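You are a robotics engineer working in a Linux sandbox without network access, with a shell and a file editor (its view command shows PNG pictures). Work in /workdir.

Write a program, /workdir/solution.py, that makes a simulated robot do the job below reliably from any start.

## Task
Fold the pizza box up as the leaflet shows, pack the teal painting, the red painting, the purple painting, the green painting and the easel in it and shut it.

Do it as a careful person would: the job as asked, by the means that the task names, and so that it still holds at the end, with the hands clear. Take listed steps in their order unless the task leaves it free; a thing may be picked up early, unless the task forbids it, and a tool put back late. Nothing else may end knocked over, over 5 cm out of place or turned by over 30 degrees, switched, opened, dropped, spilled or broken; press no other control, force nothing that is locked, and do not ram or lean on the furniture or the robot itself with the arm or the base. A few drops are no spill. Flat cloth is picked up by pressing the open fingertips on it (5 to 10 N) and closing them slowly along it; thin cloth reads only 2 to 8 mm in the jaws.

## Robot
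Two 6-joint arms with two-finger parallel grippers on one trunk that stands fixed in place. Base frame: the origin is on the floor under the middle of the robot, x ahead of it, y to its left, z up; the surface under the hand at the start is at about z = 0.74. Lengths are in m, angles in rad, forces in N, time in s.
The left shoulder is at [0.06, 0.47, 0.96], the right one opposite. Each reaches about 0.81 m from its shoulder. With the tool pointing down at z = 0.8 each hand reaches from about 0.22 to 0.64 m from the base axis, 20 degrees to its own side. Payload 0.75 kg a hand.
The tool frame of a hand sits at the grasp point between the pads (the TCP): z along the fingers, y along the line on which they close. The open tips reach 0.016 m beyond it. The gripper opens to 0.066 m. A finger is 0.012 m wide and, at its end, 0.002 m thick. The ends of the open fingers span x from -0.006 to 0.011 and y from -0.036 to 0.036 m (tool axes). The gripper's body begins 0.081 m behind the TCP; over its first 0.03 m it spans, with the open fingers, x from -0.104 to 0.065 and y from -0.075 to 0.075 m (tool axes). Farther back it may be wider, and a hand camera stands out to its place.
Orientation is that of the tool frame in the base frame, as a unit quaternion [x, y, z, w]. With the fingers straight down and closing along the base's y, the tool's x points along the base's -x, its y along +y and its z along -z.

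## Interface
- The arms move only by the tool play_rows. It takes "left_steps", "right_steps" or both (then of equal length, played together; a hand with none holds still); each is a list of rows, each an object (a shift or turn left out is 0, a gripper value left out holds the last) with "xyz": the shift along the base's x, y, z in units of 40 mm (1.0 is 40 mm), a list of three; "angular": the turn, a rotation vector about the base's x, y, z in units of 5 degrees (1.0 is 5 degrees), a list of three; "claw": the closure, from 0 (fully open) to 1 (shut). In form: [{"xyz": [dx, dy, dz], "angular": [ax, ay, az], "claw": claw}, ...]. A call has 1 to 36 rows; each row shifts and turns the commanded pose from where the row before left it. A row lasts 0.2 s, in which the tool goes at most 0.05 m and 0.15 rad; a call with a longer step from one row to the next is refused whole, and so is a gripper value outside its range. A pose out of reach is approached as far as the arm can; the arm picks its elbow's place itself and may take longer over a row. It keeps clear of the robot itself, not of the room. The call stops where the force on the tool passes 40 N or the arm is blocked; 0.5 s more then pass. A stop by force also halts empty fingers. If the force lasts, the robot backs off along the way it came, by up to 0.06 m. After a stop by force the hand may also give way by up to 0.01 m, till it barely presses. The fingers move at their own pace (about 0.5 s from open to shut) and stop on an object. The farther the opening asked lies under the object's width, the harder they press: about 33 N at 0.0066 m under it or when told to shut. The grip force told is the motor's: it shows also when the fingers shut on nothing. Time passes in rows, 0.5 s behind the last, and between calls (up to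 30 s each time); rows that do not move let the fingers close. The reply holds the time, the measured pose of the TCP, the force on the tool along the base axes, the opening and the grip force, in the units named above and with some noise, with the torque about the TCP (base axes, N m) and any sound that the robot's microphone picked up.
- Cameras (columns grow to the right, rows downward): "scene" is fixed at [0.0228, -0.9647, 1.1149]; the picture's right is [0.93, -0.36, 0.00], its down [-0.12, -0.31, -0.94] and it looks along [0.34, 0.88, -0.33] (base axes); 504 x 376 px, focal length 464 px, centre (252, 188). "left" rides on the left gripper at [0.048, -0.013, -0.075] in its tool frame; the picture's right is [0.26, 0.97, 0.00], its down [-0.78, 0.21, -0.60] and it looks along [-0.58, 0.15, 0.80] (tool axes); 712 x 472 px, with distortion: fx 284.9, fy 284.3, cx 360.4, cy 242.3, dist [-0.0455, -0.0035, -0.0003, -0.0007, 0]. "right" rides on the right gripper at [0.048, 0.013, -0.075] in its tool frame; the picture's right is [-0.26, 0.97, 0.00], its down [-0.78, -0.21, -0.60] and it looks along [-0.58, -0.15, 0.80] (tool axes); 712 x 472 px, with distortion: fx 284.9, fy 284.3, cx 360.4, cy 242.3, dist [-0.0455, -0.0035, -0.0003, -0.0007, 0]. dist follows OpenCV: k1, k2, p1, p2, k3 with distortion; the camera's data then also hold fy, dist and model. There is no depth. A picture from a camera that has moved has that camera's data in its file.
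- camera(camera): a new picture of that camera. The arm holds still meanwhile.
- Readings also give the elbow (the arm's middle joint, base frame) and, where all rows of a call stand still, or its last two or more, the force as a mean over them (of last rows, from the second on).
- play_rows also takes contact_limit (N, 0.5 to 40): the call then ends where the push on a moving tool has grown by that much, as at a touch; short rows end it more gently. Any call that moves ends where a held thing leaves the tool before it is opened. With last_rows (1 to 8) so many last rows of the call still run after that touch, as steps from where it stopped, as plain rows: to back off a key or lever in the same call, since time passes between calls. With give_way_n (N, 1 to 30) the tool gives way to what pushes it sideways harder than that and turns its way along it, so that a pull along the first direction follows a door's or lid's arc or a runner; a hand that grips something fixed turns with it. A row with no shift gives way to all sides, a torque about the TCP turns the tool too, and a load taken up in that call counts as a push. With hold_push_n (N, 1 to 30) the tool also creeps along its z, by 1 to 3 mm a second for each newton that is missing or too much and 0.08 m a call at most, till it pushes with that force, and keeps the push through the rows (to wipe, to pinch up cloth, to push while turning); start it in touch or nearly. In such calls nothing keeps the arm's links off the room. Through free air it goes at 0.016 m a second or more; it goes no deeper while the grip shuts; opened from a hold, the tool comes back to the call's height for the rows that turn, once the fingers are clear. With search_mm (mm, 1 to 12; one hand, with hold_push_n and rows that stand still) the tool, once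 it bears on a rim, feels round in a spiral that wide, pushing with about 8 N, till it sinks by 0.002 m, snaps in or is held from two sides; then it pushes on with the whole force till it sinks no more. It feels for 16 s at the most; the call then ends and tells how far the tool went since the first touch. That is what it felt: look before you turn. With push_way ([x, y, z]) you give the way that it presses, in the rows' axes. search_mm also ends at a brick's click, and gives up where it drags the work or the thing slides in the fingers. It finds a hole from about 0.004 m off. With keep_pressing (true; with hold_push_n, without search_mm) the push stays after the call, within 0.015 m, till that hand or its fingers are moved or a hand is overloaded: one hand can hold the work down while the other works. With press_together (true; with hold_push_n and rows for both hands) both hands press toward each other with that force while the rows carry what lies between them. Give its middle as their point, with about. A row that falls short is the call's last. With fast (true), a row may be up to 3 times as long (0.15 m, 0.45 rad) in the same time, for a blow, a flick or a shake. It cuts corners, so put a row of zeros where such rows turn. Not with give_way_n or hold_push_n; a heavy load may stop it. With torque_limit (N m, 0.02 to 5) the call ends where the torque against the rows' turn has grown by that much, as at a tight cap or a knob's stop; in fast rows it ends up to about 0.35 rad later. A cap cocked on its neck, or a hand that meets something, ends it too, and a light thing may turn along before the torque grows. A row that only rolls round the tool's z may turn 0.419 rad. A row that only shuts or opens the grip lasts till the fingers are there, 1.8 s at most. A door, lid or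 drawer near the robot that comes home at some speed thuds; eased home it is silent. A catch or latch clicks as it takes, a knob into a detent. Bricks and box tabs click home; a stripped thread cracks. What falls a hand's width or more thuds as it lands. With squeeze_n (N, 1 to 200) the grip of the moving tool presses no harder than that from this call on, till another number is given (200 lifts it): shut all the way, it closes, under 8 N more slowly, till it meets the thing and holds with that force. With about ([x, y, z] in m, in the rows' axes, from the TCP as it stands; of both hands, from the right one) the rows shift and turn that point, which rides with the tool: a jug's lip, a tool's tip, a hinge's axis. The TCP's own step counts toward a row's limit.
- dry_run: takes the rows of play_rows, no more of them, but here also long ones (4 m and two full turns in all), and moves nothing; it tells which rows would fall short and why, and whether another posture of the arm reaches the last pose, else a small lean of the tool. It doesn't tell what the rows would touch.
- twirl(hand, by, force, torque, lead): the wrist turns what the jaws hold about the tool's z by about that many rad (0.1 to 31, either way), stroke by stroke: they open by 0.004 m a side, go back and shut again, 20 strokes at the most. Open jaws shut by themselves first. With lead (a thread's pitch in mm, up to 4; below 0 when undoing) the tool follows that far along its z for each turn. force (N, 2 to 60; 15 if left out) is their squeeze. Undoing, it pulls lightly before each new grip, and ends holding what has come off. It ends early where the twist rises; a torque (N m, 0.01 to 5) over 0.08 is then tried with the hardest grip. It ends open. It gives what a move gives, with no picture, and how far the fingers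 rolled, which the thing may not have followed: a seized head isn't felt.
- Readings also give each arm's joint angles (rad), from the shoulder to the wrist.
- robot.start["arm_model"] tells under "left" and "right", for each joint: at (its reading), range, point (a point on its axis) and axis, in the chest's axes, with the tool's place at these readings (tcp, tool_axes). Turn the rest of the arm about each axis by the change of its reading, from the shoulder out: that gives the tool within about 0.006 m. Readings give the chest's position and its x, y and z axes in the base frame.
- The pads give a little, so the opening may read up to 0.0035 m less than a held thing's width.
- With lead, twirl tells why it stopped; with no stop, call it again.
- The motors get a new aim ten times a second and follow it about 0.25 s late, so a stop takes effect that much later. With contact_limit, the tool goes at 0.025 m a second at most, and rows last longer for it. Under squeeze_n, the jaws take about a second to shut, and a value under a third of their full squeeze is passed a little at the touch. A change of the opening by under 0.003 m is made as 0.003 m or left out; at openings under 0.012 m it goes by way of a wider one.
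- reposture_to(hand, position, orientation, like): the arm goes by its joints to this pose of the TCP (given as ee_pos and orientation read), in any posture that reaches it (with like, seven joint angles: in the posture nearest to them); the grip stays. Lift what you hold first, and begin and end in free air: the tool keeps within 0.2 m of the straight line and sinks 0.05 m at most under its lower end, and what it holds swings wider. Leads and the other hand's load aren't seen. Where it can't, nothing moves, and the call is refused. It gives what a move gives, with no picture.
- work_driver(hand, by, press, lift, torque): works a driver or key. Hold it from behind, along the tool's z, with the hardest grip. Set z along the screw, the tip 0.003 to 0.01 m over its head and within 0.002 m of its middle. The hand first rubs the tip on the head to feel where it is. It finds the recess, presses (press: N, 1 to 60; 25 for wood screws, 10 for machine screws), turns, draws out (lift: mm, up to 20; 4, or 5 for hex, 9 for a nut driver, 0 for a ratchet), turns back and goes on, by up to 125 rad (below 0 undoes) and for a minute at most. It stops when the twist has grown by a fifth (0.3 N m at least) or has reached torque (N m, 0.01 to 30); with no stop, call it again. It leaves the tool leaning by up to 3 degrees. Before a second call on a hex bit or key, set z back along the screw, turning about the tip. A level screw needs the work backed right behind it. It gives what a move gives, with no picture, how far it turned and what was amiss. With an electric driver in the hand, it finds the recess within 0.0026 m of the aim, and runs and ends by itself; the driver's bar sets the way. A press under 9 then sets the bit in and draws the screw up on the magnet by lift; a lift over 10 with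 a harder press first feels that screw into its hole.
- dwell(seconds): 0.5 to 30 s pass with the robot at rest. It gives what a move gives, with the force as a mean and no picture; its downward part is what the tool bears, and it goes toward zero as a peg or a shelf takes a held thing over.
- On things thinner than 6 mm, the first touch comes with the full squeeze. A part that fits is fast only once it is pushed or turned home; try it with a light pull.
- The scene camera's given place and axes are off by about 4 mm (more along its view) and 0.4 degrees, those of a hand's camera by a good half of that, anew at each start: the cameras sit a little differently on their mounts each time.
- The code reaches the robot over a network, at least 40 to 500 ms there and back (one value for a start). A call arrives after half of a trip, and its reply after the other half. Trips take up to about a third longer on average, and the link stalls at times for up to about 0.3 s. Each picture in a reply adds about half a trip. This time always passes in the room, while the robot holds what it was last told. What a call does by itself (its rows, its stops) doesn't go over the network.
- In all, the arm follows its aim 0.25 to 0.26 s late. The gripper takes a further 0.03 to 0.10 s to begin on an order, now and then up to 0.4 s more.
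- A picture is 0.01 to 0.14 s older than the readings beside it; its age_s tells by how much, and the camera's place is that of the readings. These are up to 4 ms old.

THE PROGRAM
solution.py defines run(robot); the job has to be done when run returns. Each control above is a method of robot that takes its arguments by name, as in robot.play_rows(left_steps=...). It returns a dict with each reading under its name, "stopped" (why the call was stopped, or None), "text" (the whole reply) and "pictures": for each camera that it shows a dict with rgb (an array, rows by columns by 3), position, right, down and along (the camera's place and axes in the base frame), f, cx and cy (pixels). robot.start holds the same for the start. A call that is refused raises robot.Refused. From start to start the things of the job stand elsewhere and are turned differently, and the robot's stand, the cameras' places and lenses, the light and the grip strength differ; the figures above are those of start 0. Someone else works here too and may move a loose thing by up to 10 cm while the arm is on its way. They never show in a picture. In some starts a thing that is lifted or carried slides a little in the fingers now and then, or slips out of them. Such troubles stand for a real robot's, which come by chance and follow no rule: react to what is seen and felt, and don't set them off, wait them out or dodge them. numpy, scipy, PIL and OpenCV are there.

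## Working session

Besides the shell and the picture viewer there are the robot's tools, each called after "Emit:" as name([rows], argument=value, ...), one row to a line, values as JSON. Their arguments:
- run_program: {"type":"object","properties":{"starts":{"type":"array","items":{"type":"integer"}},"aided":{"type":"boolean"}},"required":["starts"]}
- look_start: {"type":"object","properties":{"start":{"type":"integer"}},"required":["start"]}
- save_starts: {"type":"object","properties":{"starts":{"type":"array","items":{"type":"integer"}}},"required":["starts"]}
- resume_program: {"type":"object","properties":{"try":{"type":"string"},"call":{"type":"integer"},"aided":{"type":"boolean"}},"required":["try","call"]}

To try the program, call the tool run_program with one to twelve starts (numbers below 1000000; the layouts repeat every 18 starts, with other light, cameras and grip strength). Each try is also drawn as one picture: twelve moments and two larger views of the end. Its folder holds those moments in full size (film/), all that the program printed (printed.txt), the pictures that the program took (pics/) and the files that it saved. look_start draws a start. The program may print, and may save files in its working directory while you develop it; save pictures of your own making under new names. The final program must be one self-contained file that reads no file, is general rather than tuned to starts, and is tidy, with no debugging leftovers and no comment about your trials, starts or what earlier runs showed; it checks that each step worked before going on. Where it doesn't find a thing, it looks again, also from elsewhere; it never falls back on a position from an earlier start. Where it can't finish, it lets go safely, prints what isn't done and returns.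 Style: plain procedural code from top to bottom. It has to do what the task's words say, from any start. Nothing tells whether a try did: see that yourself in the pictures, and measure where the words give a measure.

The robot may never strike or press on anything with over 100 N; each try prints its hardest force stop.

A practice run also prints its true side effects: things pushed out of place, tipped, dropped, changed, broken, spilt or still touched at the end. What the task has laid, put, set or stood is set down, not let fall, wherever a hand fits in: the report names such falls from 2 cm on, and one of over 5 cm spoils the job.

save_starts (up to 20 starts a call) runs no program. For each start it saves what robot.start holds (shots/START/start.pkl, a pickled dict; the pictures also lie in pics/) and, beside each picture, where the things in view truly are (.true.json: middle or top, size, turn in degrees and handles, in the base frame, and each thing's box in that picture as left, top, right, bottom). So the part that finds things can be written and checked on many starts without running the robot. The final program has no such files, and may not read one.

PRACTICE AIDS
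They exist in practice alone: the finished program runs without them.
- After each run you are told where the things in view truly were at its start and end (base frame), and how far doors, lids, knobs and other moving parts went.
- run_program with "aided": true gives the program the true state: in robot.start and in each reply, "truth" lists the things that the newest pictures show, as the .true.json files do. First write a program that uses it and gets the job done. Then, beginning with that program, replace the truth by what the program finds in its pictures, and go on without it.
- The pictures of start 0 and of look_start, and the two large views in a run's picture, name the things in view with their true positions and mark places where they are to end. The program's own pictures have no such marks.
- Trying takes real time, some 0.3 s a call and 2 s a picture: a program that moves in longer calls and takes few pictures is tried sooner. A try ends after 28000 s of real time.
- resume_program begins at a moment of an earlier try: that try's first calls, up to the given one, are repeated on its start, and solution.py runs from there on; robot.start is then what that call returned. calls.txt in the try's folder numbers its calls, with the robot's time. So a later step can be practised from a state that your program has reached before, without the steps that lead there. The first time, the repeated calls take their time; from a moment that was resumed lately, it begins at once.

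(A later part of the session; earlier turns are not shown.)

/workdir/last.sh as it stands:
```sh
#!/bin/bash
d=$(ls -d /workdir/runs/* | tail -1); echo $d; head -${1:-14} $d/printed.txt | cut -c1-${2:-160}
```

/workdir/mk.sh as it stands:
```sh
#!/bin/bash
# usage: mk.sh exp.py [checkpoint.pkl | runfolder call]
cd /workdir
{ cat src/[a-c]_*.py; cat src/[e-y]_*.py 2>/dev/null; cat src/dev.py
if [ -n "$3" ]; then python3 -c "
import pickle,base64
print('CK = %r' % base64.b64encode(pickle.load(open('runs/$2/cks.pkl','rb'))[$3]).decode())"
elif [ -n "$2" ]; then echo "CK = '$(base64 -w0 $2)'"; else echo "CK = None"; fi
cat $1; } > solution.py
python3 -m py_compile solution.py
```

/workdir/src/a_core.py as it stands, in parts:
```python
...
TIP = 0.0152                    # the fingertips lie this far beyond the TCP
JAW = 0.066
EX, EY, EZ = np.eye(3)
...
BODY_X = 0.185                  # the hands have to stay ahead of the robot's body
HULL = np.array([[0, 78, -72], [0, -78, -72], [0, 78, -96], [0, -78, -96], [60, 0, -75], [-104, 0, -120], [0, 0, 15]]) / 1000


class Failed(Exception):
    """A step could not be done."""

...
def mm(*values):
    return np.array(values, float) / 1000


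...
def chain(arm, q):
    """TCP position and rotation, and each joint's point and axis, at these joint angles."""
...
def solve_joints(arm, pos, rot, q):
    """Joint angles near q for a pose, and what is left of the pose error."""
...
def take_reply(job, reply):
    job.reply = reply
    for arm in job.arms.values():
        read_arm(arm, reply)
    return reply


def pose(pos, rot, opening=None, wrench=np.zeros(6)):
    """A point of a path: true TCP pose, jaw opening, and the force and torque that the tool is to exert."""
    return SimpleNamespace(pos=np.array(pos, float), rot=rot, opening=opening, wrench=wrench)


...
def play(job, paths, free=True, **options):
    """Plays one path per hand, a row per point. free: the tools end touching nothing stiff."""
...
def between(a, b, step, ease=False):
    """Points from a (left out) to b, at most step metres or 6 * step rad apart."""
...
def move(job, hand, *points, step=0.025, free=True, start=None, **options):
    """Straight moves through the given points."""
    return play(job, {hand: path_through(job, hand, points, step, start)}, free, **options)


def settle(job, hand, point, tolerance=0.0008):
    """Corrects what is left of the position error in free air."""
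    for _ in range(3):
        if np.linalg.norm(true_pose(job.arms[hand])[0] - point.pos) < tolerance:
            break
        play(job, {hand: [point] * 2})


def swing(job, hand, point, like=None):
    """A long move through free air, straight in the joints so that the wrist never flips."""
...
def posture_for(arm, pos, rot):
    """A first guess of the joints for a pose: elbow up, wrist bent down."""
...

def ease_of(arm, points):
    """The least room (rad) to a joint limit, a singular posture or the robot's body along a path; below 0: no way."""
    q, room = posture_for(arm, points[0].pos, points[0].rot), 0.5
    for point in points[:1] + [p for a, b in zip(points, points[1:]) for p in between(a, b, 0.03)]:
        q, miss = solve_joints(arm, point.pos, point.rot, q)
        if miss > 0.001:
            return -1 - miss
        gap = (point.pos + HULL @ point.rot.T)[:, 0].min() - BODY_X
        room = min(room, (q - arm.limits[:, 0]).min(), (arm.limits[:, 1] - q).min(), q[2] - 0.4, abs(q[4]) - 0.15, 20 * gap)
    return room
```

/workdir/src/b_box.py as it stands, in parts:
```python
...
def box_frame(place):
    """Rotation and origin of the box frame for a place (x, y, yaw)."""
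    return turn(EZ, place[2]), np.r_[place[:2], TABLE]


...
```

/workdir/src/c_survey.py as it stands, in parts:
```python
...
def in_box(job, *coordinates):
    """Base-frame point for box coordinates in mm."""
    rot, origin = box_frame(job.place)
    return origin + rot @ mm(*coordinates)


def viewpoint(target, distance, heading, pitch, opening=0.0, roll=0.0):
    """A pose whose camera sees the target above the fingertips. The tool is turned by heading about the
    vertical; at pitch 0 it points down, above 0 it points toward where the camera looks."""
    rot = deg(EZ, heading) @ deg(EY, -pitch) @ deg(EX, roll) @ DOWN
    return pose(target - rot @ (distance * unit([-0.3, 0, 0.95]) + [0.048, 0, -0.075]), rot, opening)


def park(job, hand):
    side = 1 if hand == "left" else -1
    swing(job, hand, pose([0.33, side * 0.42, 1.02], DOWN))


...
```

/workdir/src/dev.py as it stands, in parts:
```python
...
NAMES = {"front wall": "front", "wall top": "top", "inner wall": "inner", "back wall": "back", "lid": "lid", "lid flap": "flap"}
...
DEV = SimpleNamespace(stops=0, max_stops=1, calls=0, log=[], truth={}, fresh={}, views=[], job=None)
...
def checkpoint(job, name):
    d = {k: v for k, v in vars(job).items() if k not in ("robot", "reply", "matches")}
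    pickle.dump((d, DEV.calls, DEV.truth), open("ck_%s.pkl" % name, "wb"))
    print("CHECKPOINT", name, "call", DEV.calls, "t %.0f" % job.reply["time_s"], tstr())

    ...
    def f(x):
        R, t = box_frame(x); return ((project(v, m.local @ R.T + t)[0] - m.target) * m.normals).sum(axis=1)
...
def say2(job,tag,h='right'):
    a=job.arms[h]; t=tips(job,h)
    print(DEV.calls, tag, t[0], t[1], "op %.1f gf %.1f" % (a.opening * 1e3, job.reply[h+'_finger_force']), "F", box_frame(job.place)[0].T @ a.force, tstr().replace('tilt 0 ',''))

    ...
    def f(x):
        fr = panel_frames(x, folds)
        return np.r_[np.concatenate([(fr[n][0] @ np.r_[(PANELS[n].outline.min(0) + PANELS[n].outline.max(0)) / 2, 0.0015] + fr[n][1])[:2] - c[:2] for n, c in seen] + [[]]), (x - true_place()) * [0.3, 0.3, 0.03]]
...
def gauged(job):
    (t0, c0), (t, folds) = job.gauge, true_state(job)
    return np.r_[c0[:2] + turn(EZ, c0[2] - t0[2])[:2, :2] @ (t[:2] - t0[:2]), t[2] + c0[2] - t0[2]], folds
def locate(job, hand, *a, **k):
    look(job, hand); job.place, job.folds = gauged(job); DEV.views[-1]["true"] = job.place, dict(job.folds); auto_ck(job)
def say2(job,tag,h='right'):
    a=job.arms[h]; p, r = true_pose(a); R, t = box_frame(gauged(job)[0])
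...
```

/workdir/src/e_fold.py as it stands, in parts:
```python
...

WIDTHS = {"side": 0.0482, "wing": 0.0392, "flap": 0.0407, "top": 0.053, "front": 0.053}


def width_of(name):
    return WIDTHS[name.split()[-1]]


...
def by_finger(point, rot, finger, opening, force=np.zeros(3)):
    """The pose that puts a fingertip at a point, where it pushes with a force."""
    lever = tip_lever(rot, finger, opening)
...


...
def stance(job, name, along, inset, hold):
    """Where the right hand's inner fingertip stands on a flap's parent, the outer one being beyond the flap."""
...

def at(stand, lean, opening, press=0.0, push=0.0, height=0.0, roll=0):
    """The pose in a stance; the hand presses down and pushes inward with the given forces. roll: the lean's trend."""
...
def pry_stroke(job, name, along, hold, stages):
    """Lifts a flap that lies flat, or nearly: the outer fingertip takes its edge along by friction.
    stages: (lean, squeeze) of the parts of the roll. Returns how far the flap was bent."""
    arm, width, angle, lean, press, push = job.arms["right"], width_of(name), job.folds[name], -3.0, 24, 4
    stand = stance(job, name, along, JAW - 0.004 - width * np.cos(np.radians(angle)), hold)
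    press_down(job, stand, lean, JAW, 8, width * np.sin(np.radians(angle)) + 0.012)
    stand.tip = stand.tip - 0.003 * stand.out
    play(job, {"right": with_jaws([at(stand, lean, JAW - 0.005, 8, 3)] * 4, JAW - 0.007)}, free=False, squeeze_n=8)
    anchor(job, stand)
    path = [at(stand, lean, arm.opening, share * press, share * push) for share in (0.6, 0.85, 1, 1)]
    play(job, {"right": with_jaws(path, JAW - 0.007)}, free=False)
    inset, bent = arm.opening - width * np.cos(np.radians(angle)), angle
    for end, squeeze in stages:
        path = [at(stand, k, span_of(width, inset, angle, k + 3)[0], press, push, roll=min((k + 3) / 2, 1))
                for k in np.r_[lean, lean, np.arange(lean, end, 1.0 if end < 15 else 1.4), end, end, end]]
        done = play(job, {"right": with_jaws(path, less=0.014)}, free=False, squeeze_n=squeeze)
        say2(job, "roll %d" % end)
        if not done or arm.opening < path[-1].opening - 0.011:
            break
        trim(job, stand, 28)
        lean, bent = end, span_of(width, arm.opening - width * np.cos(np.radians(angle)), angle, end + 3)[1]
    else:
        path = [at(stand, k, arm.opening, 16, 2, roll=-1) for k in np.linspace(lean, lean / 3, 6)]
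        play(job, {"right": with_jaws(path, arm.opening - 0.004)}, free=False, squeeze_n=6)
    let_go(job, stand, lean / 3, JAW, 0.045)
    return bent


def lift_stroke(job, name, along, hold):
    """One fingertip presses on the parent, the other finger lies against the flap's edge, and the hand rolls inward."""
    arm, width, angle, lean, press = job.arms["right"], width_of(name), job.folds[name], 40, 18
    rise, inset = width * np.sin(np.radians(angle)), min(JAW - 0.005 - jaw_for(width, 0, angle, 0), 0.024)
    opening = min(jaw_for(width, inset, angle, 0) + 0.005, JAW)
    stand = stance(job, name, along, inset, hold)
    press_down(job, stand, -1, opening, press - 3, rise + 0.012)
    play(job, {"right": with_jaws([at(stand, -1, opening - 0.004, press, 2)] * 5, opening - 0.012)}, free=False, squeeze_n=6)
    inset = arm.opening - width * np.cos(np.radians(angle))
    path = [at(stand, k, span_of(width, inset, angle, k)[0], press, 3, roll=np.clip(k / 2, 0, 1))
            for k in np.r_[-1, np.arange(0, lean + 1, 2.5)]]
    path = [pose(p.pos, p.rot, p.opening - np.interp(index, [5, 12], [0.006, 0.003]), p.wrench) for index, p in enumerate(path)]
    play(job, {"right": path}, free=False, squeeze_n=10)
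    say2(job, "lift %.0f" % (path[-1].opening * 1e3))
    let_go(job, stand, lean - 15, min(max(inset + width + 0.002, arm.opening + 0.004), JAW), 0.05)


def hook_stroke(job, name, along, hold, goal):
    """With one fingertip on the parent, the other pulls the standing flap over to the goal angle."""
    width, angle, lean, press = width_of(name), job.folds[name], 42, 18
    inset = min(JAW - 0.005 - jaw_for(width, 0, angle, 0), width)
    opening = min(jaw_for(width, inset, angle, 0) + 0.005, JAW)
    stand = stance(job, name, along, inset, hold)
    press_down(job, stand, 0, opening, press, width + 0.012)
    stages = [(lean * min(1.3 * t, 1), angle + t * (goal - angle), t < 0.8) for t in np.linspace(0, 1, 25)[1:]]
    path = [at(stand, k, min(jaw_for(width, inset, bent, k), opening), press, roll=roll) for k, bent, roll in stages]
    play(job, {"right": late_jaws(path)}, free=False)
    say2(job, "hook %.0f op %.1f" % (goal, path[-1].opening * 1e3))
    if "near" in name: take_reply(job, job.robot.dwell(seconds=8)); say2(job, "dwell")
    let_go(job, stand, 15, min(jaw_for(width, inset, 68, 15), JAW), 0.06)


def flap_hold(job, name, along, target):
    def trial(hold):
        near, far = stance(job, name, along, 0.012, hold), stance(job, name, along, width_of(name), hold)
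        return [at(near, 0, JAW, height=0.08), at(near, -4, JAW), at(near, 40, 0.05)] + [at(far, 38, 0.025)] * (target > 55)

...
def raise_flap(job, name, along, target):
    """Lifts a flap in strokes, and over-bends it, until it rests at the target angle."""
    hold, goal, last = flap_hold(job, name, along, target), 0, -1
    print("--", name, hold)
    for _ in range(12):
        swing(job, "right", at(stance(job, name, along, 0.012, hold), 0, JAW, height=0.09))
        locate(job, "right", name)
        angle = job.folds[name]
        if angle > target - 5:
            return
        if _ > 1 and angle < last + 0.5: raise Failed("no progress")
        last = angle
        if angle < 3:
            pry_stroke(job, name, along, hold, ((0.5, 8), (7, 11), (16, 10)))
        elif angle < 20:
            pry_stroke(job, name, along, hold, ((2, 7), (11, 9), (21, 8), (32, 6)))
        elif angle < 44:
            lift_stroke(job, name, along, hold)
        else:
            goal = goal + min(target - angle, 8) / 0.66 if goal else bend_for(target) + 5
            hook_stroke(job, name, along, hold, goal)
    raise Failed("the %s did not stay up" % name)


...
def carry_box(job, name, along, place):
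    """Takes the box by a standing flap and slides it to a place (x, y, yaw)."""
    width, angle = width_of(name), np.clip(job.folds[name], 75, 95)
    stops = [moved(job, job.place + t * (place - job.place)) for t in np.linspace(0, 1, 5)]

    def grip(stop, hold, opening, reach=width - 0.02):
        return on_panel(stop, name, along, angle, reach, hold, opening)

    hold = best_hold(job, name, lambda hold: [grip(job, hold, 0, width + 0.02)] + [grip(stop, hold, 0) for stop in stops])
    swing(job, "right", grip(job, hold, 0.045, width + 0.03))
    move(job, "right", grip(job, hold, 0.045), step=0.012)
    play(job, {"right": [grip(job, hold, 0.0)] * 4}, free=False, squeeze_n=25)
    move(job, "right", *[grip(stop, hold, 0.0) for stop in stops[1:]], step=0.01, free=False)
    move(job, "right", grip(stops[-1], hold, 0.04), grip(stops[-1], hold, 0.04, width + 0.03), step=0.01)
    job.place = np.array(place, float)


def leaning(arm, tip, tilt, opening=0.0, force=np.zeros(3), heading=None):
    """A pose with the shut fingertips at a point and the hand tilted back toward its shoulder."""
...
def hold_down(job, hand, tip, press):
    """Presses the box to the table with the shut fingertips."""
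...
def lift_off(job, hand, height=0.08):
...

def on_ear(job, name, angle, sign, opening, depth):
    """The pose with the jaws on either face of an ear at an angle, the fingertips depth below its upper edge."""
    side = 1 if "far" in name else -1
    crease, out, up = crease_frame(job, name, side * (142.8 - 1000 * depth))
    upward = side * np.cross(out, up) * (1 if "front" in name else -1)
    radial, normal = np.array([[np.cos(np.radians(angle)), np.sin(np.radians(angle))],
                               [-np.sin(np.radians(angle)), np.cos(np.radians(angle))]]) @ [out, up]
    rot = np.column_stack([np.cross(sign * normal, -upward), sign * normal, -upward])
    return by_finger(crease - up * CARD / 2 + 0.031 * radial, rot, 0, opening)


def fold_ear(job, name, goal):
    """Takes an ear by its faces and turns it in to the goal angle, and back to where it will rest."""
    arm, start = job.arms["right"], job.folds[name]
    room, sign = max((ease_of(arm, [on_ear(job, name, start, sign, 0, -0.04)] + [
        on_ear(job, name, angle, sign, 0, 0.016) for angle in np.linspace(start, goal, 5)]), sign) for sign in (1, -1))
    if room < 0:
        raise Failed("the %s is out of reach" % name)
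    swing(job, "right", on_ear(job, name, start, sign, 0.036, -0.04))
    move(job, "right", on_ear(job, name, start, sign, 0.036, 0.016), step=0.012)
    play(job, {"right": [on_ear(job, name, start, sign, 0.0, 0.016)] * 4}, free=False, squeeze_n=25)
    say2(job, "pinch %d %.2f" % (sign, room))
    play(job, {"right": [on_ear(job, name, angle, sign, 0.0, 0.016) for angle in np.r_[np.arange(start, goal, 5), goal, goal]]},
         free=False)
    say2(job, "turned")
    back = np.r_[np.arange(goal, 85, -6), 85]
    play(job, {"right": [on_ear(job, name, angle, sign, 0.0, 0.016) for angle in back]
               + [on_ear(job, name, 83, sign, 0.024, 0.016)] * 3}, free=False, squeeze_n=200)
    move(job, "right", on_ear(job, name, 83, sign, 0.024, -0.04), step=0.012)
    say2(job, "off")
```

View /workdir/tmp/layouts.png

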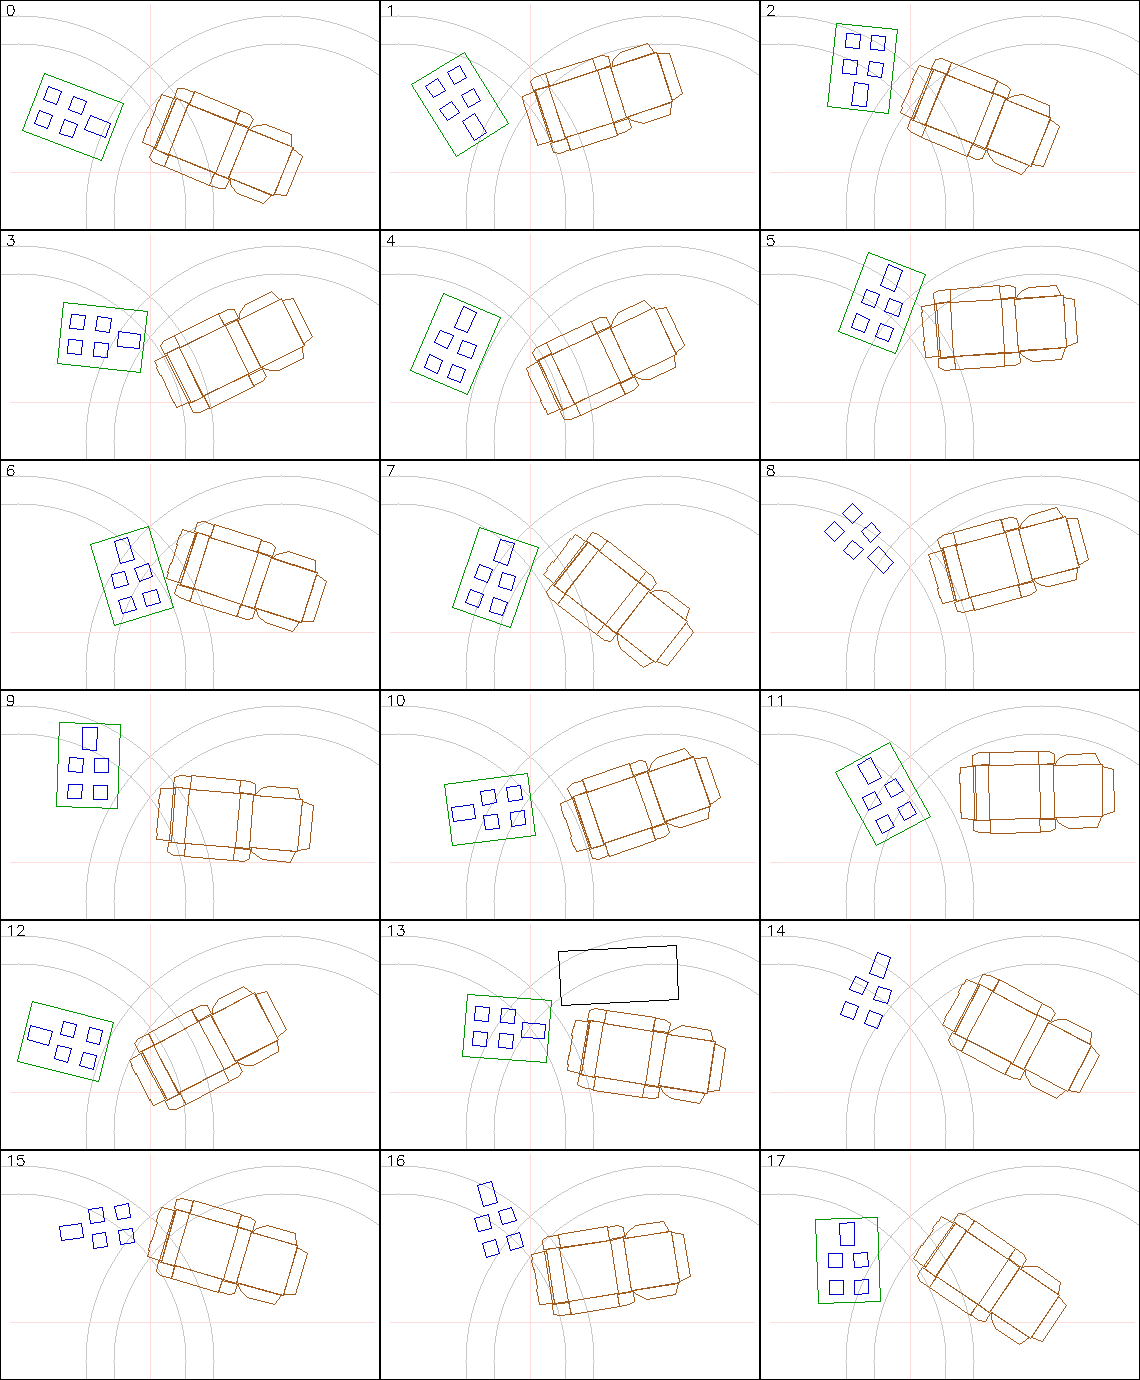

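```bash
cd /workdir && python3 - <<'EOF'
s=open('src/e_fold.py').read()
i=s.index('def on_ear(')
s=s[:i]+'''def on_ear(job, name, angle, sign, opening, depth):
    """The pose with the jaws on either face of an ear at an angle, the fingertips depth below its upper edge.
    The hand is upright, and so draws the side wall upright."""
    side, end = (1 if "far" in name else -1), (1 if "front" in name else -1)
    rot, angle = box_frame(job.place)[0], np.radians(angle)
    radial = rot @ [-side * np.sin(angle), end * np.cos(angle), 0]
    tip = in_box(job, side * 97.5, end * 88.2, 47.8) + 0.031 * radial - depth * EZ
    return by_finger(tip, np.column_stack([-sign * radial, sign * np.cross(EZ, radial), -EZ]), 0, opening)


def fold_ear(job, name, goal):
    """Takes an ear by its faces and turns it in to the goal angle, and back to where it will rest."""
    arm, start = job.arms["right"], job.folds[name]
    room, sign = max((ease_of(arm, [on_ear(job, name, start, sign, 0, -0.04)] + [
        on_ear(job, name, angle, sign, 0, 0.016) for angle in np.linspace(start, goal, 5)]), sign) for sign in (1, -1))
    if room < 0:
        raise Failed("the %s is out of reach" % name)
    swing(job, "right", on_ear(job, name, start, sign, 0.05, -0.04))
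    move(job, "right", on_ear(job, name, start, sign, 0.05, 0.016), step=0.012)
    play(job, {"right": [on_ear(job, name, start, sign, 0.0, 0.016)] * 4}, free=False, squeeze_n=25)
    say2(job, "pinch %d %.2f" % (sign, room))
    play(job, {"right": [on_ear(job, name, angle, sign, 0.0, 0.016) for angle in np.r_[np.arange(start, goal, 5), goal, goal]]},
         free=False)
    say2(job, "turned")
    back = np.r_[np.arange(goal, 85, -6), 85]
    play(job, {"right": [on_ear(job, name, angle, sign, 0.0, 0.016) for angle in back]
               + [on_ear(job, name, 83, sign, 0.024, 0.016)] * 3}, free=False, squeeze_n=200)
    move(job, "right", on_ear(job, name, 83, sign, 0.024, -0.04), step=0.012)
    say2(job, "off")
'''
open('src/e_fold.py','w').write(s)
EOF
cat > dev/x19.py <<'EOF'
def experiment(job):
    DEV.max_stops=2
    job.place, job.folds = gauged(job)
    lift_off(job,'left')
    arm=job.arms['left']; tip=in_box(job,-50,172,3)
    move(job,'left',leaning(arm,tip+0.04*EZ,35),leaning(arm,tip+0.005*EZ,35),step=0.012)
    move(job,'left',leaning(arm,tip,35),leaning(arm,tip,35,force=-15*EZ),step=0.004,free=False); say2(job,'hold','left')
    for n in ('far front ear','far back ear','near back ear'):
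        fold_ear(job,n,140)
        locate(job,'right')
    lift_off(job,'left'); tip=in_box(job,50,172,3)
    move(job,'left',leaning(arm,tip+0.06*EZ,35),leaning(arm,tip+0.005*EZ,35),step=0.012)
    move(job,'left',leaning(arm,tip,35),leaning(arm,tip,35,force=-15*EZ),step=0.004,free=False); say2(job,'hold','left')
    fold_ear(job,'near front ear',140)
    lift_off(job,'left'); park(job,'left')
    swing(job,'right',viewpoint(in_box(job,0,40,0),0.28,90,10)); locate(job,'right')
    checkpoint(job,'ears')
EOF
./mk.sh dev/x19.py 046_start16 216
```

```text
(no output)
```

Emit:
resume_program(try="046_start16", call=216, aided=true)

```text
start 16: the program ran to its end; ended at 663 s after 37 calls; force stops 1, the hardest at 51 N; side effects: none; picture: runs/047_start16/film.png
truly, at the start (base frame, m): pizza box middle [0.383, -0.211, 0.741], turned -171.0 degrees; teal painting middle [0.462, 0.14, 0.757], turned -74.0 degrees; pizza box inside top [0.384, -0.213, 0.743], turned -171.0 degrees; red painting middle [0.487, 0.054, 0.757], turned -73.0 degrees; purple painting middle [0.553, 0.167, 0.757], turned -75.0 degrees; green painting middle [0.579, 0.081, 0.757], turned -72.0 degrees; easel middle [0.657, 0.151, 0.758], turned -74.0 degrees; pizza box front wall middle [0.366, -0.097, 0.741], turned to -0.0 degrees (shut 90.0, open 0.0); pizza box wall top middle [0.362, -0.07, 0.741], turned to -0.0 degrees (shut 90.0, open 0.0); pizza box left side middle [0.503, -0.193, 0.741], turned to 0.0 degrees (shut 90.0, open 0.0); pizza box right side middle [0.264, -0.23, 0.741], turned to 0.0 degrees (shut 90.0, open 0.0); pizza box inner wall middle [0.358, -0.043, 0.741], turned to 0.0 degrees (shut 90.0, open 0.0); pizza box back wall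 middle [0.401, -0.326, 0.741], turned to -0.0 degrees (shut 90.0, open 0.0); pizza box left front ear middle [0.485, -0.077, 0.741], turned to -0.0 degrees (shut 90.0, open 0.0); pizza box right front ear middle [0.246, -0.114, 0.741], turned to -0.0 degrees (shut 90.0, open 0.0); pizza box left back ear middle [0.52, -0.307, 0.741], turned to 0.0 degrees (shut 90.0, open 0.0)
truly, at the end (base frame, m): pizza box middle [0.422, -0.238, 0.742], turned -179.0 degrees; teal painting middle [0.462, 0.14, 0.757], turned -74.0 degrees; pizza box inside top [0.422, -0.239, 0.743], turned -179.0 degrees; red painting middle [0.487, 0.054, 0.757], turned -73.0 degrees; purple painting middle [0.553, 0.167, 0.757], turned -75.0 degrees; green painting middle [0.579, 0.081, 0.757], turned -72.0 degrees; easel middle [0.657, 0.151, 0.758], turned -74.0 degrees; pizza box left back ear middle [0.503, -0.332, 0.772], turned to 73.1 degrees (shut 90.0, open 0.0); pizza box right back ear middle [0.346, -0.336, 0.772], turned to 72.9 degrees (shut 90.0, open 0.0); pizza box left side middle [0.525, -0.235, 0.765], turned to 73.3 degrees (shut 90.0, open 0.0); pizza box right side middle [0.319, -0.24, 0.765], turned to 74.1 degrees (shut 90.0, open 0.0); pizza box back wall middle [0.425, -0.353, 0.742], turned to -0.0 degrees (shut 90.0, open 0.0); pizza box left front ear middle [0.496, -0.139, 0.773], turned to 72.6 degrees (shut 90.0, open 0.0); pizza box right front ear middle [0.342, -0.14, 0.772], turned to 66.2 degrees (shut 90.0, open 0.0); pizza box front wall middle [0.419, -0.122, 0.742], turned to 0.0 degrees (shut 90.0, open 0.0); pizza box wall top middle [0.418, -0.095, 0.741], turned to -0.0 degrees (shut 90.0, open 0.0)
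truly, parts that move: pizza box front wall turns from 90 (shut) to 0 (open) degrees: -0 at the start, -0.6 to 0.2 on the way, 0 at the end; pizza box wall top turns from 90 (shut) to 0 (open) degrees: -0 at the start, -0.2 to 0.2 on the way, -0 at the end; pizza box left side turns from 90 (shut) to 0 (open) degrees: 0 at the start, 0 to 90.7 on the way, 73.3 at the end; pizza box right side turns from 90 (shut) to 0 (open) degrees: 0 at the start, 0 to 128.2 on the way, 74.1 at the end; pizza box inner wall turns from 90 (shut) to 0 (open) degrees: 0 at the start, 0 to 0.3 on the way, 0 at the end; pizza box back wall turns from 90 (shut) to 0 (open) degrees: -0 at the start, -0.5 to 0.1 on the way, -0 at the end; pizza box left front ear turns from 90 (shut) to 0 (open) degrees: -0 at the start, -1.4 to 138.8 on the way, 72.6 at the end; pizza box right front ear turns from 90 (shut) to 0 (open) degrees: -0 at the start, -0 to 71.7 on the way, 66.2 at the end
219 hold [-49 168 7.1][-49 168 7.1] op0 gf26 F[1 -1 17] 425 -241 742 yaw 1 | ffe=-1 fs=73 ns=75
222 pinch -1 0.22 [98 121 34.4][100 121 34.4] op2 gf32 F[2 1 -0] 426 -241 742 yaw 1 | fbe=-1 ffe=-1 fs=89 ns=75
223 turned [76 61 33.9][75 62 33.9] op2 gf32 F[-13 -8 6] 429 -239 742 yaw 2 | fbe=-1 ffe=139 fs=90 ns=75
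225 off [63 78 85.4][66 101 85.3] op24 gf0 F[4 3 -5] 430 -239 742 yaw 2 | fbe=-1 ffe=73 fs=73 ns=75
229 pinch -1 0.50 [105 -119 33.5][97 -119 33.5] op8 gf0 F[-6 -2 2] 430 -239 742 yaw 2 | fbe=8 ffe=73 fs=79
230 turned [77 -66 33.6][79 -65 33.6] op2 gf33 F[-10 -4 3] 430 -239 742 yaw 2 | fbe=140 ffe=73 fs=91
232 off [67 -104 86.1][64 -80 86.1] op24 gf0 F[2 1 -6] 430 -238 742 yaw 3 | fbe=73 ffe=73 fs=73
236 pinch 1 0.43 [-101 -118 31.4][-98 -118 31.4] op3 gf8 F[2 0 3] 430 -238 742 yaw 3 | ffe=73 nbe=-1 ns=87
237 turned [-77 -67 32.5][-78 -66 32.5] op2 gf33 F[7 2 -5] 430 -239 742 yaw 2 | fbe=73 ffe=73 nbe=140 ns=89
239 off [-68 -104 87.7][-66 -80 87.6] op24 gf0 F[1 0 -7] 430 -239 742 yaw 2 | fbe=73 ffe=73 nbe=73 ns=75
243 hold [53 167 7.7][53 167 7.7] op0 gf26 F[5 -7 15] 429 -237 742 yaw 3 | fbe=73 ffe=73 nbe=73 ns=75
246 pinch 1 0.50 [-89 118 31.1][-100 118 31.1] op11 gf0 F[-1 -1 3] 429 -237 742 yaw 3 | ffe=73 fs=73 nbe=73 nfe=10 ns=80
  STOP 247 stopped in row 13 (left hand): the arm was blocked; the commanded pose is now the measured
247 turned [-79 111 32.3][-80 113 32.3] op2 gf33 F[1 2 1] 423 -233 742 yaw 1 | ffe=73 fs=73 front=-1 nbe=73 nfe=36 ns=87
249 off [-61 80 84.6][-65 103 84.6] op24 gf0 F[1 2 -7] 422 -238 742 yaw 1 | ffe=73 fs=73 nbe=73 nfe=66 ns=74
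CHECKPOINT ears call 253 t 662 box 422 -238 742 yaw 1 tilt 0 | fbe=73 ffe=73 fs=73 nbe=73 nfe=66 ns=74
```

```bash
cd /workdir && python3 - <<'EOF'
s=open('src/a_core.py').read()
s=s.replace('''HULL = np.array([[0, 78, -72], [0, -78, -72], [0, 78, -96], [0, -78, -96], [60, 0, -75], [-104, 0, -120], [0, 0, 15]]) / 1000
''','''HULL = np.array([[0, 78, -72], [0, -78, -72], [0, 78, -96], [0, -78, -96], [60, 0, -75], [-104, 0, -120], [0, 0, 15]]) / 1000
# Balls that cover a hand: middle in the tool frame, radius.
BALLS = np.array([[4, 0, 2, 14], [0, 0, -35, 32], [0, 55, -84, 30], [0, -55, -84, 30], [0, 0, -84, 32], [52, 0, -82, 28],
                  [-50, 0, -120, 32], [-82, 0, -120, 30], [0, 0, -130, 42], [0, 0, -190, 45]]) / 1000
''')
i=s.index('def ease_of(')
s=s[:i]+'''def balls_of(arm, q):
    """Middles and radii of balls that cover a hand and its forearm."""
    pos, rot, points, _ = chain(arm, q)
    forearm = points[4] + np.linspace(0, 1, 6)[:, None] * (points[2] - points[4])
    return np.vstack([pos + BALLS[:, :3] @ rot.T, forearm]), np.r_[BALLS[:, 3], [0.045] * 6]


def gap_between(a, b):
    return (np.linalg.norm(a[0][:, None] - b[0][None], axis=2) - a[1][:, None] - b[1][None]).min()


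def ease_of(arm, points, other=None):
    """The least room (rad) along a path to a joint limit, a singular posture, the robot's body or the other
    arm's balls; below 0: no way."""
    q, room = posture_for(arm, points[0].pos, points[0].rot), 0.5
    for point in points[:1] + [p for a, b in zip(points, points[1:]) for p in between(a, b, 0.03)]:
        q, miss = solve_joints(arm, point.pos, point.rot, q)
        if miss > 0.001:
            return -1 - miss
        gap = (point.pos + HULL @ point.rot.T)[:, 0].min() - BODY_X
        if other:
            gap = min(gap, gap_between(balls_of(arm, q), other) / 2)
        room = min(room, (q - arm.limits[:, 0]).min(), (arm.limits[:, 1] - q).min(), q[2] - 0.4, abs(q[4]) - 0.15, 20 * gap)
    return room
'''
open('src/a_core.py','w').write(s)

s=open('src/e_fold.py').read()
s=s.replace('''WIDTHS = {"side": 0.0482, "wing": 0.0392, "flap": 0.0407, "top": 0.053, "front": 0.053}


def width_of(name):
    return WIDTHS[name.split()[-1]]
''','''WIDTHS = {"side": 0.0482, "wing": 0.0392, "flap": 0.0407, "front": 0.0481, "top": 0.0067, "inner": 0.0463}


def ray(angle):
    return np.array([np.cos(np.radians(angle)), np.sin(np.radians(angle))])


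def edge_of(job, name):
    """Distance and angle, seen from a flap's crease, of the edge by which the flap is lifted."""
    names = {"top": ("top", "inner"), "front": ("front", "top")}.get(name, (name,))
    angles = np.cumsum([job.folds[part] for part in names])
    edge = sum(WIDTHS[part.split()[-1]] * ray(angle) for part, angle in zip(names, angles))
    return np.linalg.norm(edge), np.degrees(np.arctan2(edge[1], edge[0]))
''')
s=s.replace('''arm, width, angle, lean, press, push = job.arms["right"], width_of(name), job.folds[name], -3.0, 24, 4''','''arm, (width, angle), lean, press, push = job.arms["right"], edge_of(job, name), -3.0, 24, 4''')
s=s.replace('''arm, width, angle, lean, press = job.arms["right"], width_of(name), job.folds[name], 40, 18''','''arm, (width, angle), lean, press = job.arms["right"], edge_of(job, name), 40, 18''')
s=s.replace('''width, angle, lean, press = width_of(name), job.folds[name], 42, 18''','''(width, angle), lean, press = edge_of(job, name), 42, 18''')
s=s.replace('''    if "near" in name: take_reply(job, job.robot.dwell(seconds=8)); say2(job, "dwell")\n''','')
s=s.replace('stance(job, name, along, width_of(name), hold)','stance(job, name, along, edge_of(job, name)[0], hold)')
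s=s.replace('''        angle = job.folds[name]
        if angle > target - 5:''','''        angle = edge_of(job, name)[1]
        if angle > target - 5:''')
s=s.replace('width, angle = width_of(name), np.clip(job.folds[name], 75, 95)','width, angle = edge_of(job, name)[0], np.clip(job.folds[name], 75, 95)')
open('src/e_fold.py','w').write(s)
EOF
grep -n width_of src/*.py
cat > dev/x20.py <<'EOF'
def tstr():
    b = DEV.truth["pizza box"]; f={NAMES[n[10:]]: t["now"] for n, t in DEV.truth.items() if "now" in t}
    return "%.0f %.0f y%.0f t%s | F%.0f T%.0f I%.0f e%.0f,%.0f s%.0f,%.0f" % (*(np.array(b["centre"][:2]) * 1e3), b["yaw"] % 360 - 180, b["tilt"], *[f[k] for k in ('front','top','inner','far front ear','near front ear','far side','near side')])
def experiment(job):
    DEV.max_stops=2
    name='top'; hold=flap_hold(job,name,0,100); print(hold)
    for i in range(7):
        swing(job, "right", at(stance(job, name, 0, 0.012, hold), 0, JAW, height=0.09))
        locate(job, "right", name)
        angle=edge_of(job,name)[1]; print('angle %.1f'%angle)
        if angle < 3: pry_stroke(job, name, 0, hold, ((0.5, 8), (7, 10), (16, 10), (25, 8), (34, 6)))
        elif angle < 20: pry_stroke(job, name, 0, hold, ((2, 7), (11, 8), (21, 7), (34, 6)))
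        elif angle < 55: lift_stroke(job, name, 0, hold)
        else: break
EOF
./mk.sh dev/x20.py 047_start16 253
```

```text
(no output)
```

Emit:
resume_program(try="047_start16", call=253, aided=true)

```text
start 16: the program ran to its end; ended at 873 s after 83 calls; force stops 0; side effects: none; picture: runs/048_start16/film.png
truly, at the start (base frame, m): pizza box middle [0.383, -0.211, 0.741], turned -171.0 degrees; teal painting middle [0.462, 0.14, 0.757], turned -74.0 degrees; pizza box inside top [0.384, -0.213, 0.743], turned -171.0 degrees; red painting middle [0.487, 0.054, 0.757], turned -73.0 degrees; purple painting middle [0.553, 0.167, 0.757], turned -75.0 degrees; green painting middle [0.579, 0.081, 0.757], turned -72.0 degrees; easel middle [0.657, 0.151, 0.758], turned -74.0 degrees; pizza box front wall middle [0.366, -0.097, 0.741], turned to -0.0 degrees (shut 90.0, open 0.0); pizza box wall top middle [0.362, -0.07, 0.741], turned to -0.0 degrees (shut 90.0, open 0.0); pizza box left side middle [0.503, -0.193, 0.741], turned to 0.0 degrees (shut 90.0, open 0.0); pizza box right side middle [0.264, -0.23, 0.741], turned to 0.0 degrees (shut 90.0, open 0.0); pizza box inner wall middle [0.358, -0.043, 0.741], turned to 0.0 degrees (shut 90.0, open 0.0); pizza box back wall middle [0.401, -0.326, 0.741], turned to -0.0 degrees (shut 90.0, open 0.0); pizza box left front ear middle [0.485, -0.077, 0.741], turned to -0.0 degrees (shut 90.0, open 0.0); pizza box right front ear middle [0.246, -0.114, 0.741], turned to -0.0 degrees (shut 90.0, open 0.0); pizza box left back ear middle [0.52, -0.307, 0.741], turned to 0.0 degrees (shut 90.0, open 0.0)
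truly, at the end (base frame, m): pizza box middle [0.418, -0.248, 0.742], turned -177.0 degrees; teal painting middle [0.462, 0.14, 0.757], turned -74.0 degrees; pizza box inside top [0.418, -0.249, 0.743], turned -177.0 degrees; red painting middle [0.487, 0.054, 0.757], turned -73.0 degrees; easel middle [0.657, 0.151, 0.758], turned -74.0 degrees; pizza box inner wall middle [0.411, -0.09, 0.763], turned to 54.5 degrees (shut 90.0, open 0.0); pizza box wall top middle [0.411, -0.105, 0.742], turned to 7.0 degrees (shut 90.0, open 0.0); pizza box front wall middle [0.413, -0.132, 0.741], turned to -0.0 degrees (shut 90.0, open 0.0); pizza box left front ear middle [0.49, -0.147, 0.773], turned to 72.4 degrees (shut 90.0, open 0.0); pizza box right front ear middle [0.336, -0.151, 0.772], turned to 66.0 degrees (shut 90.0, open 0.0); pizza box left side middle [0.521, -0.243, 0.765], turned to 73.3 degrees (shut 90.0, open 0.0); pizza box right side middle [0.315, -0.252, 0.765], turned to 74.1 degrees (shut 90.0, open 0.0); pizza box left back ear middle [0.501, -0.34, 0.772], turned to 72.9 degrees (shut 90.0, open 0.0); pizza box right back ear middle [0.344, -0.347, 0.772], turned to 72.6 degrees (shut 90.0, open 0.0); pizza box back wall middle [0.423, -0.363, 0.741], turned to -0.0 degrees (shut 90.0, open 0.0); mini painting board middle [0.566, 0.124, 0.744], turned -74.0 degrees
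truly, parts that move: pizza box front wall turns from 90 (shut) to 0 (open) degrees: -0 at the start, -0.6 to 0.2 on the way, -0 at the end; pizza box wall top turns from 90 (shut) to 0 (open) degrees: -0 at the start, -0.2 to 18 on the way, 7 at the end; pizza box left side turns from 90 (shut) to 0 (open) degrees: 0 at the start, 0 to 90.7 on the way, 73.3 at the end; pizza box right side turns from 90 (shut) to 0 (open) degrees: 0 at the start, 0 to 89.4 on the way, 74.1 at the end; pizza box inner wall turns from 90 (shut) to 0 (open) degrees: 0 at the start, 0 to 106.3 on the way, 54.5 at the end; pizza box back wall turns from 90 (shut) to 0 (open) degrees: -0 at the start, -0.5 to -0 on the way, -0 at the end; pizza box left front ear turns from 90 (shut) to 0 (open) degrees: -0 at the start, -1.4 to 138.8 on the way, 72.4 at the end; pizza box right front ear turns from 90 (shut) to 0 (open) degrees: -0 at the start, -0 to 71.7 on the way, 66 at the end
[-0 137 45.3][-0 201 54.2] op64 gf0 F[6 5 -5] 422 -236 y1 t0 | F-0 T1 I3 e73,66 s73,74
angle 3.9
275 down [-2 132 2.9][-2 196 -0.3] op64 gf0 F[-2 -3 11] 422 -236 y1 t0 | F-0 T1 I3 e73,66 s73,74
278 roll 2 [-2 135 2.3][-2 191 3.7] op56 gf8 F[10 12 24] 421 -236 y1 t0 | F-0 T3 I6 e73,66 s73,74
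279 roll 11 [-2 134 2.6][-2 189 12.7] op56 gf6 F[9 11 24] 421 -236 y1 t0 | F-0 T8 I11 e73,66 s73,74
280 roll 21 [-2 134 2.7][-2 186 21.7] op55 gf4 F[10 10 22] 421 -236 y1 t0 | F-0 T14 I17 e73,66 s73,74
281 roll 34 [-2 134 2.9][-2 178 32.2] op53 gf6 F[6 5 26] 421 -236 y1 t0 | F-0 T18 I29 e73,66 s73,74
284 up [-5 131 44.3][-5 195 57.1] op66 gf0 F[7 7 -6] 420 -238 y2 t0 | F-0 T5 I12 e72,66 s73,74
angle 15.5
289 down [-1 129 3.1][-1 194 -0.2] op65 gf0 F[-2 -2 8] 420 -238 y2 t0 | F-0 T5 I12 e72,66 s73,74
292 roll 2 [-1 132 2.2][-1 187 3.4] op55 gf5 F[9 12 20] 419 -239 y2 t0 | F-0 T7 I15 e72,66 s73,74
293 roll 11 [-1 132 2.3][-1 185 12.1] op54 gf7 F[9 10 23] 419 -239 y2 t0 | F-0 T12 I22 e72,66 s73,74
294 roll 21 [-1 131 2.6][-1 181 20.8] op53 gf8 F[8 9 25] 419 -239 y2 t0 | F-0 T16 I30 e72,66 s73,74
295 roll 34 [-1 133 2.8][-1 174 29.8] op49 gf5 F[4 3 26] 419 -239 y2 t0 | F-0 T17 I45 e72,66 s73,74
298 up [-3 136 44.1][-2 201 56.5] op66 gf0 F[6 8 -5] 418 -246 y2 t0 | F-0 T5 I21 e72,66 s73,74
angle 23.2
303 down [-1 127 2.3][-1 193 1.2] op66 gf0 F[5 5 16] 418 -246 y2 t0 | F-0 T5 I21 e72,66 s73,74
305 lift 50 [-0 127 3.4][-1 164 34.2] op49 gf2 F[2 3 15] 418 -247 y3 t0 | F-0 T18 I59 e72,66 s73,74
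307 up [-0 117 53.1][1 175 79.0] op63 gf0 F[7 5 -7] 418 -248 y3 t0 | F-0 T7 I28 e72,66 s73,74
angle 31.3
311 down [-1 120 2.2][-1 186 0.6] op66 gf0 F[-0 1 21] 418 -248 y3 t0 | F-0 T7 I28 e72,66 s73,74
313 lift 46 [-1 120 3.2][-1 155 31.3] op45 gf0 F[-1 -1 20] 418 -247 y3 t0 | F-0 T18 I76 e72,66 s73,74
315 up [-0 109 51.0][-0 169 77.9] op65 gf0 F[8 6 -7] 418 -247 y3 t0 | F0 T7 I37 e72,66 s73,74
angle 39.6
321 down [-1 117 2.2][-2 182 1.5] op65 gf0 F[2 3 18] 418 -247 y3 t0 | F-0 T7 I37 e72,66 s73,74
323 lift 38 [-1 116 3.2][-1 144 25.5] op35 gf0 F[-1 2 15] 418 -247 y3 t0 | F-0 T17 I93 e72,66 s73,74
325 up [-1 106 52.7][-1 165 80.6] op66 gf0 F[8 6 -6] 417 -248 y3 t0 | F-0 T7 I47 e72,66 s73,74
angle 48.7
332 down [-1 115 2.4][-1 175 1.3] op61 gf0 F[-4 -3 15] 417 -248 y3 t0 | F-0 T7 I47 e72,66 s73,74
334 lift 28 [-0 115 3.3][-1 136 20.2] op27 gf0 F[-3 -2 18] 418 -248 y3 t0 | F-0 T16 I106 e72,66 s73,74
336 up [2 106 52.5][2 166 80.1] op66 gf0 F[7 6 -6] 418 -248 y3 t0 | F-0 T7 I54 e72,66 s73,74
```

```bash
cd /workdir && ./last.sh 12
```

```text
/workdir/runs/048_start16
(1, 0)
angle 0.0
259 down [-0 133 2.7][-0 198 -0.3] op65 gf0 F[4 4 10] 422 -238 y1 t0 | F0 T-0 I0 e73,66 s73,74
262 roll 0 [-1 138 2.1][-1 191 1.8] op53 gf8 F[8 10 22] 421 -237 y1 t0 | F-0 T1 I1 e73,66 s73,74
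263 roll 7 [-0 138 2.1][-1 190 8.2] op53 gf9 F[10 11 23] 421 -237 y1 t0 | F-0 T5 I5 e73,66 s73,74
264 roll 16 [-0 138 2.7][-0 188 16.6] op52 gf8 F[10 11 25] 421 -237 y1 t0 | F-0 T10 I9 e73,66 s73,74
265 roll 25 [-0 137 2.8][-0 185 24.4] op52 gf8 F[8 8 23] 421 -237 y1 t0 | F-0 T15 I14 e73,66 s73,74
266 roll 34 [-0 137 2.9][-0 173 26.3] op43 gf0 F[2 1 23] 421 -237 y1 t0 | F-0 T1 I3 e73,66 s73,74
268 up [-0 137 45.3][-0 201 54.2] op64 gf0 F[6 5 -5] 422 -236 y1 t0 | F-0 T1 I3 e73,66 s73,74
angle 3.9
275 down [-2 132 2.9][-2 196 -0.3] op64 gf0 F[-2 -3 11] 422 -236 y1 t0 | F-0 T1 I3 e73,66 s73,74
278 roll 2 [-2 135 2.3][-2 191 3.7] op56 gf8 F[10 12 24] 421 -236 y1 t0 | F-0 T3 I6 e73,66 s73,74
```

```bash
cd /workdir && cat > dev/x21.py <<'EOF'
def tstr():
    b = DEV.truth["pizza box"]; f={NAMES[n[10:]]: t["now"] for n, t in DEV.truth.items() if "now" in t}
    return "%.0f %.0f y%.0f t%s | F%.0f T%.0f I%.0f e%.0f,%.0f s%.0f,%.0f" % (*(np.array(b["centre"][:2]) * 1e3), b["yaw"] % 360 - 180, b["tilt"], *[f[k] for k in ('front','top','inner','far front ear','near front ear','far side','near side')])
def nudge(job, rot, along, point, way, force):
    """shut fingertips touch point (Y,z in m), pushing in direction way (deg)"""
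    R = box_frame(job.place)[0]; n = R @ np.r_[0, ray(way)]
    lever = rot @ [0.004 + 0.006 * np.clip(n @ rot[:, 0] / 0.3, -1, 1), 0, TIP]
    return pose(in_box(job, along, *(1000 * point)) - lever, rot, 0.0, np.r_[force * n, np.cross(lever, force * n)])
def experiment(job):
    DEV.max_stops=1
    locate(job,'right')
    L, Rr = job.arms['left'], job.arms['right']; X=-55
    hold_down(job,'right',in_box(job,-35,-25,3),22)
    w,a=edge_of(job,'top'); edge=mm(139.6,1.5)+w*ray(a); O=mm(91.5,1.5); C=mm(91.5,49.6); Re=np.linalg.norm(edge-O); print(edge*1e3,Re)
    rot=leaning(L,in_box(job,X,90,0),40).rot
    lift=[nudge(job,rot,X,O+np.interp(t,[4,20,45,70,88],[Re-0.004,Re-0.006,0.09,0.082,0.078])*ray(t),min(t+140,180),4) for t in np.arange(4,89,3.5)]
    over=[nudge(job,rot,X,C+0.029*ray(p)+0.0015*ray(p-90),p+90,min(4+(p-90),12)) for p in np.arange(90,196,5)]
    start=[nudge(job,rot,X,np.array([edge[0]+d,z]),180,0) for d,z in ((0.03,0.07),(0.012,0.02),(0.008,0.0095))]
    print(ease_of(L,start+lift+over,balls_of(Rr,Rr.q)))
    swing(job,'left',start[0]); move(job,'left',*start[1:],step=0.012); settle(job,'left',start[-1]); say2(job,'start','left')
    move(job,'left',lift[0],step=0.003,free=False); say2(job,'under','left')
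    for part in (lift[:3],lift[3:7],lift[7:13],lift[13:19],lift[19:],over[:5],over[5:10],over[10:14],over[14:18],over[18:]):
        play(job,{'left':part},free=False); say2(job,'p','left')
    checkpoint(job,'over')
EOF
./mk.sh dev/x21.py 048_start16 284
```

```text
(no output)
```

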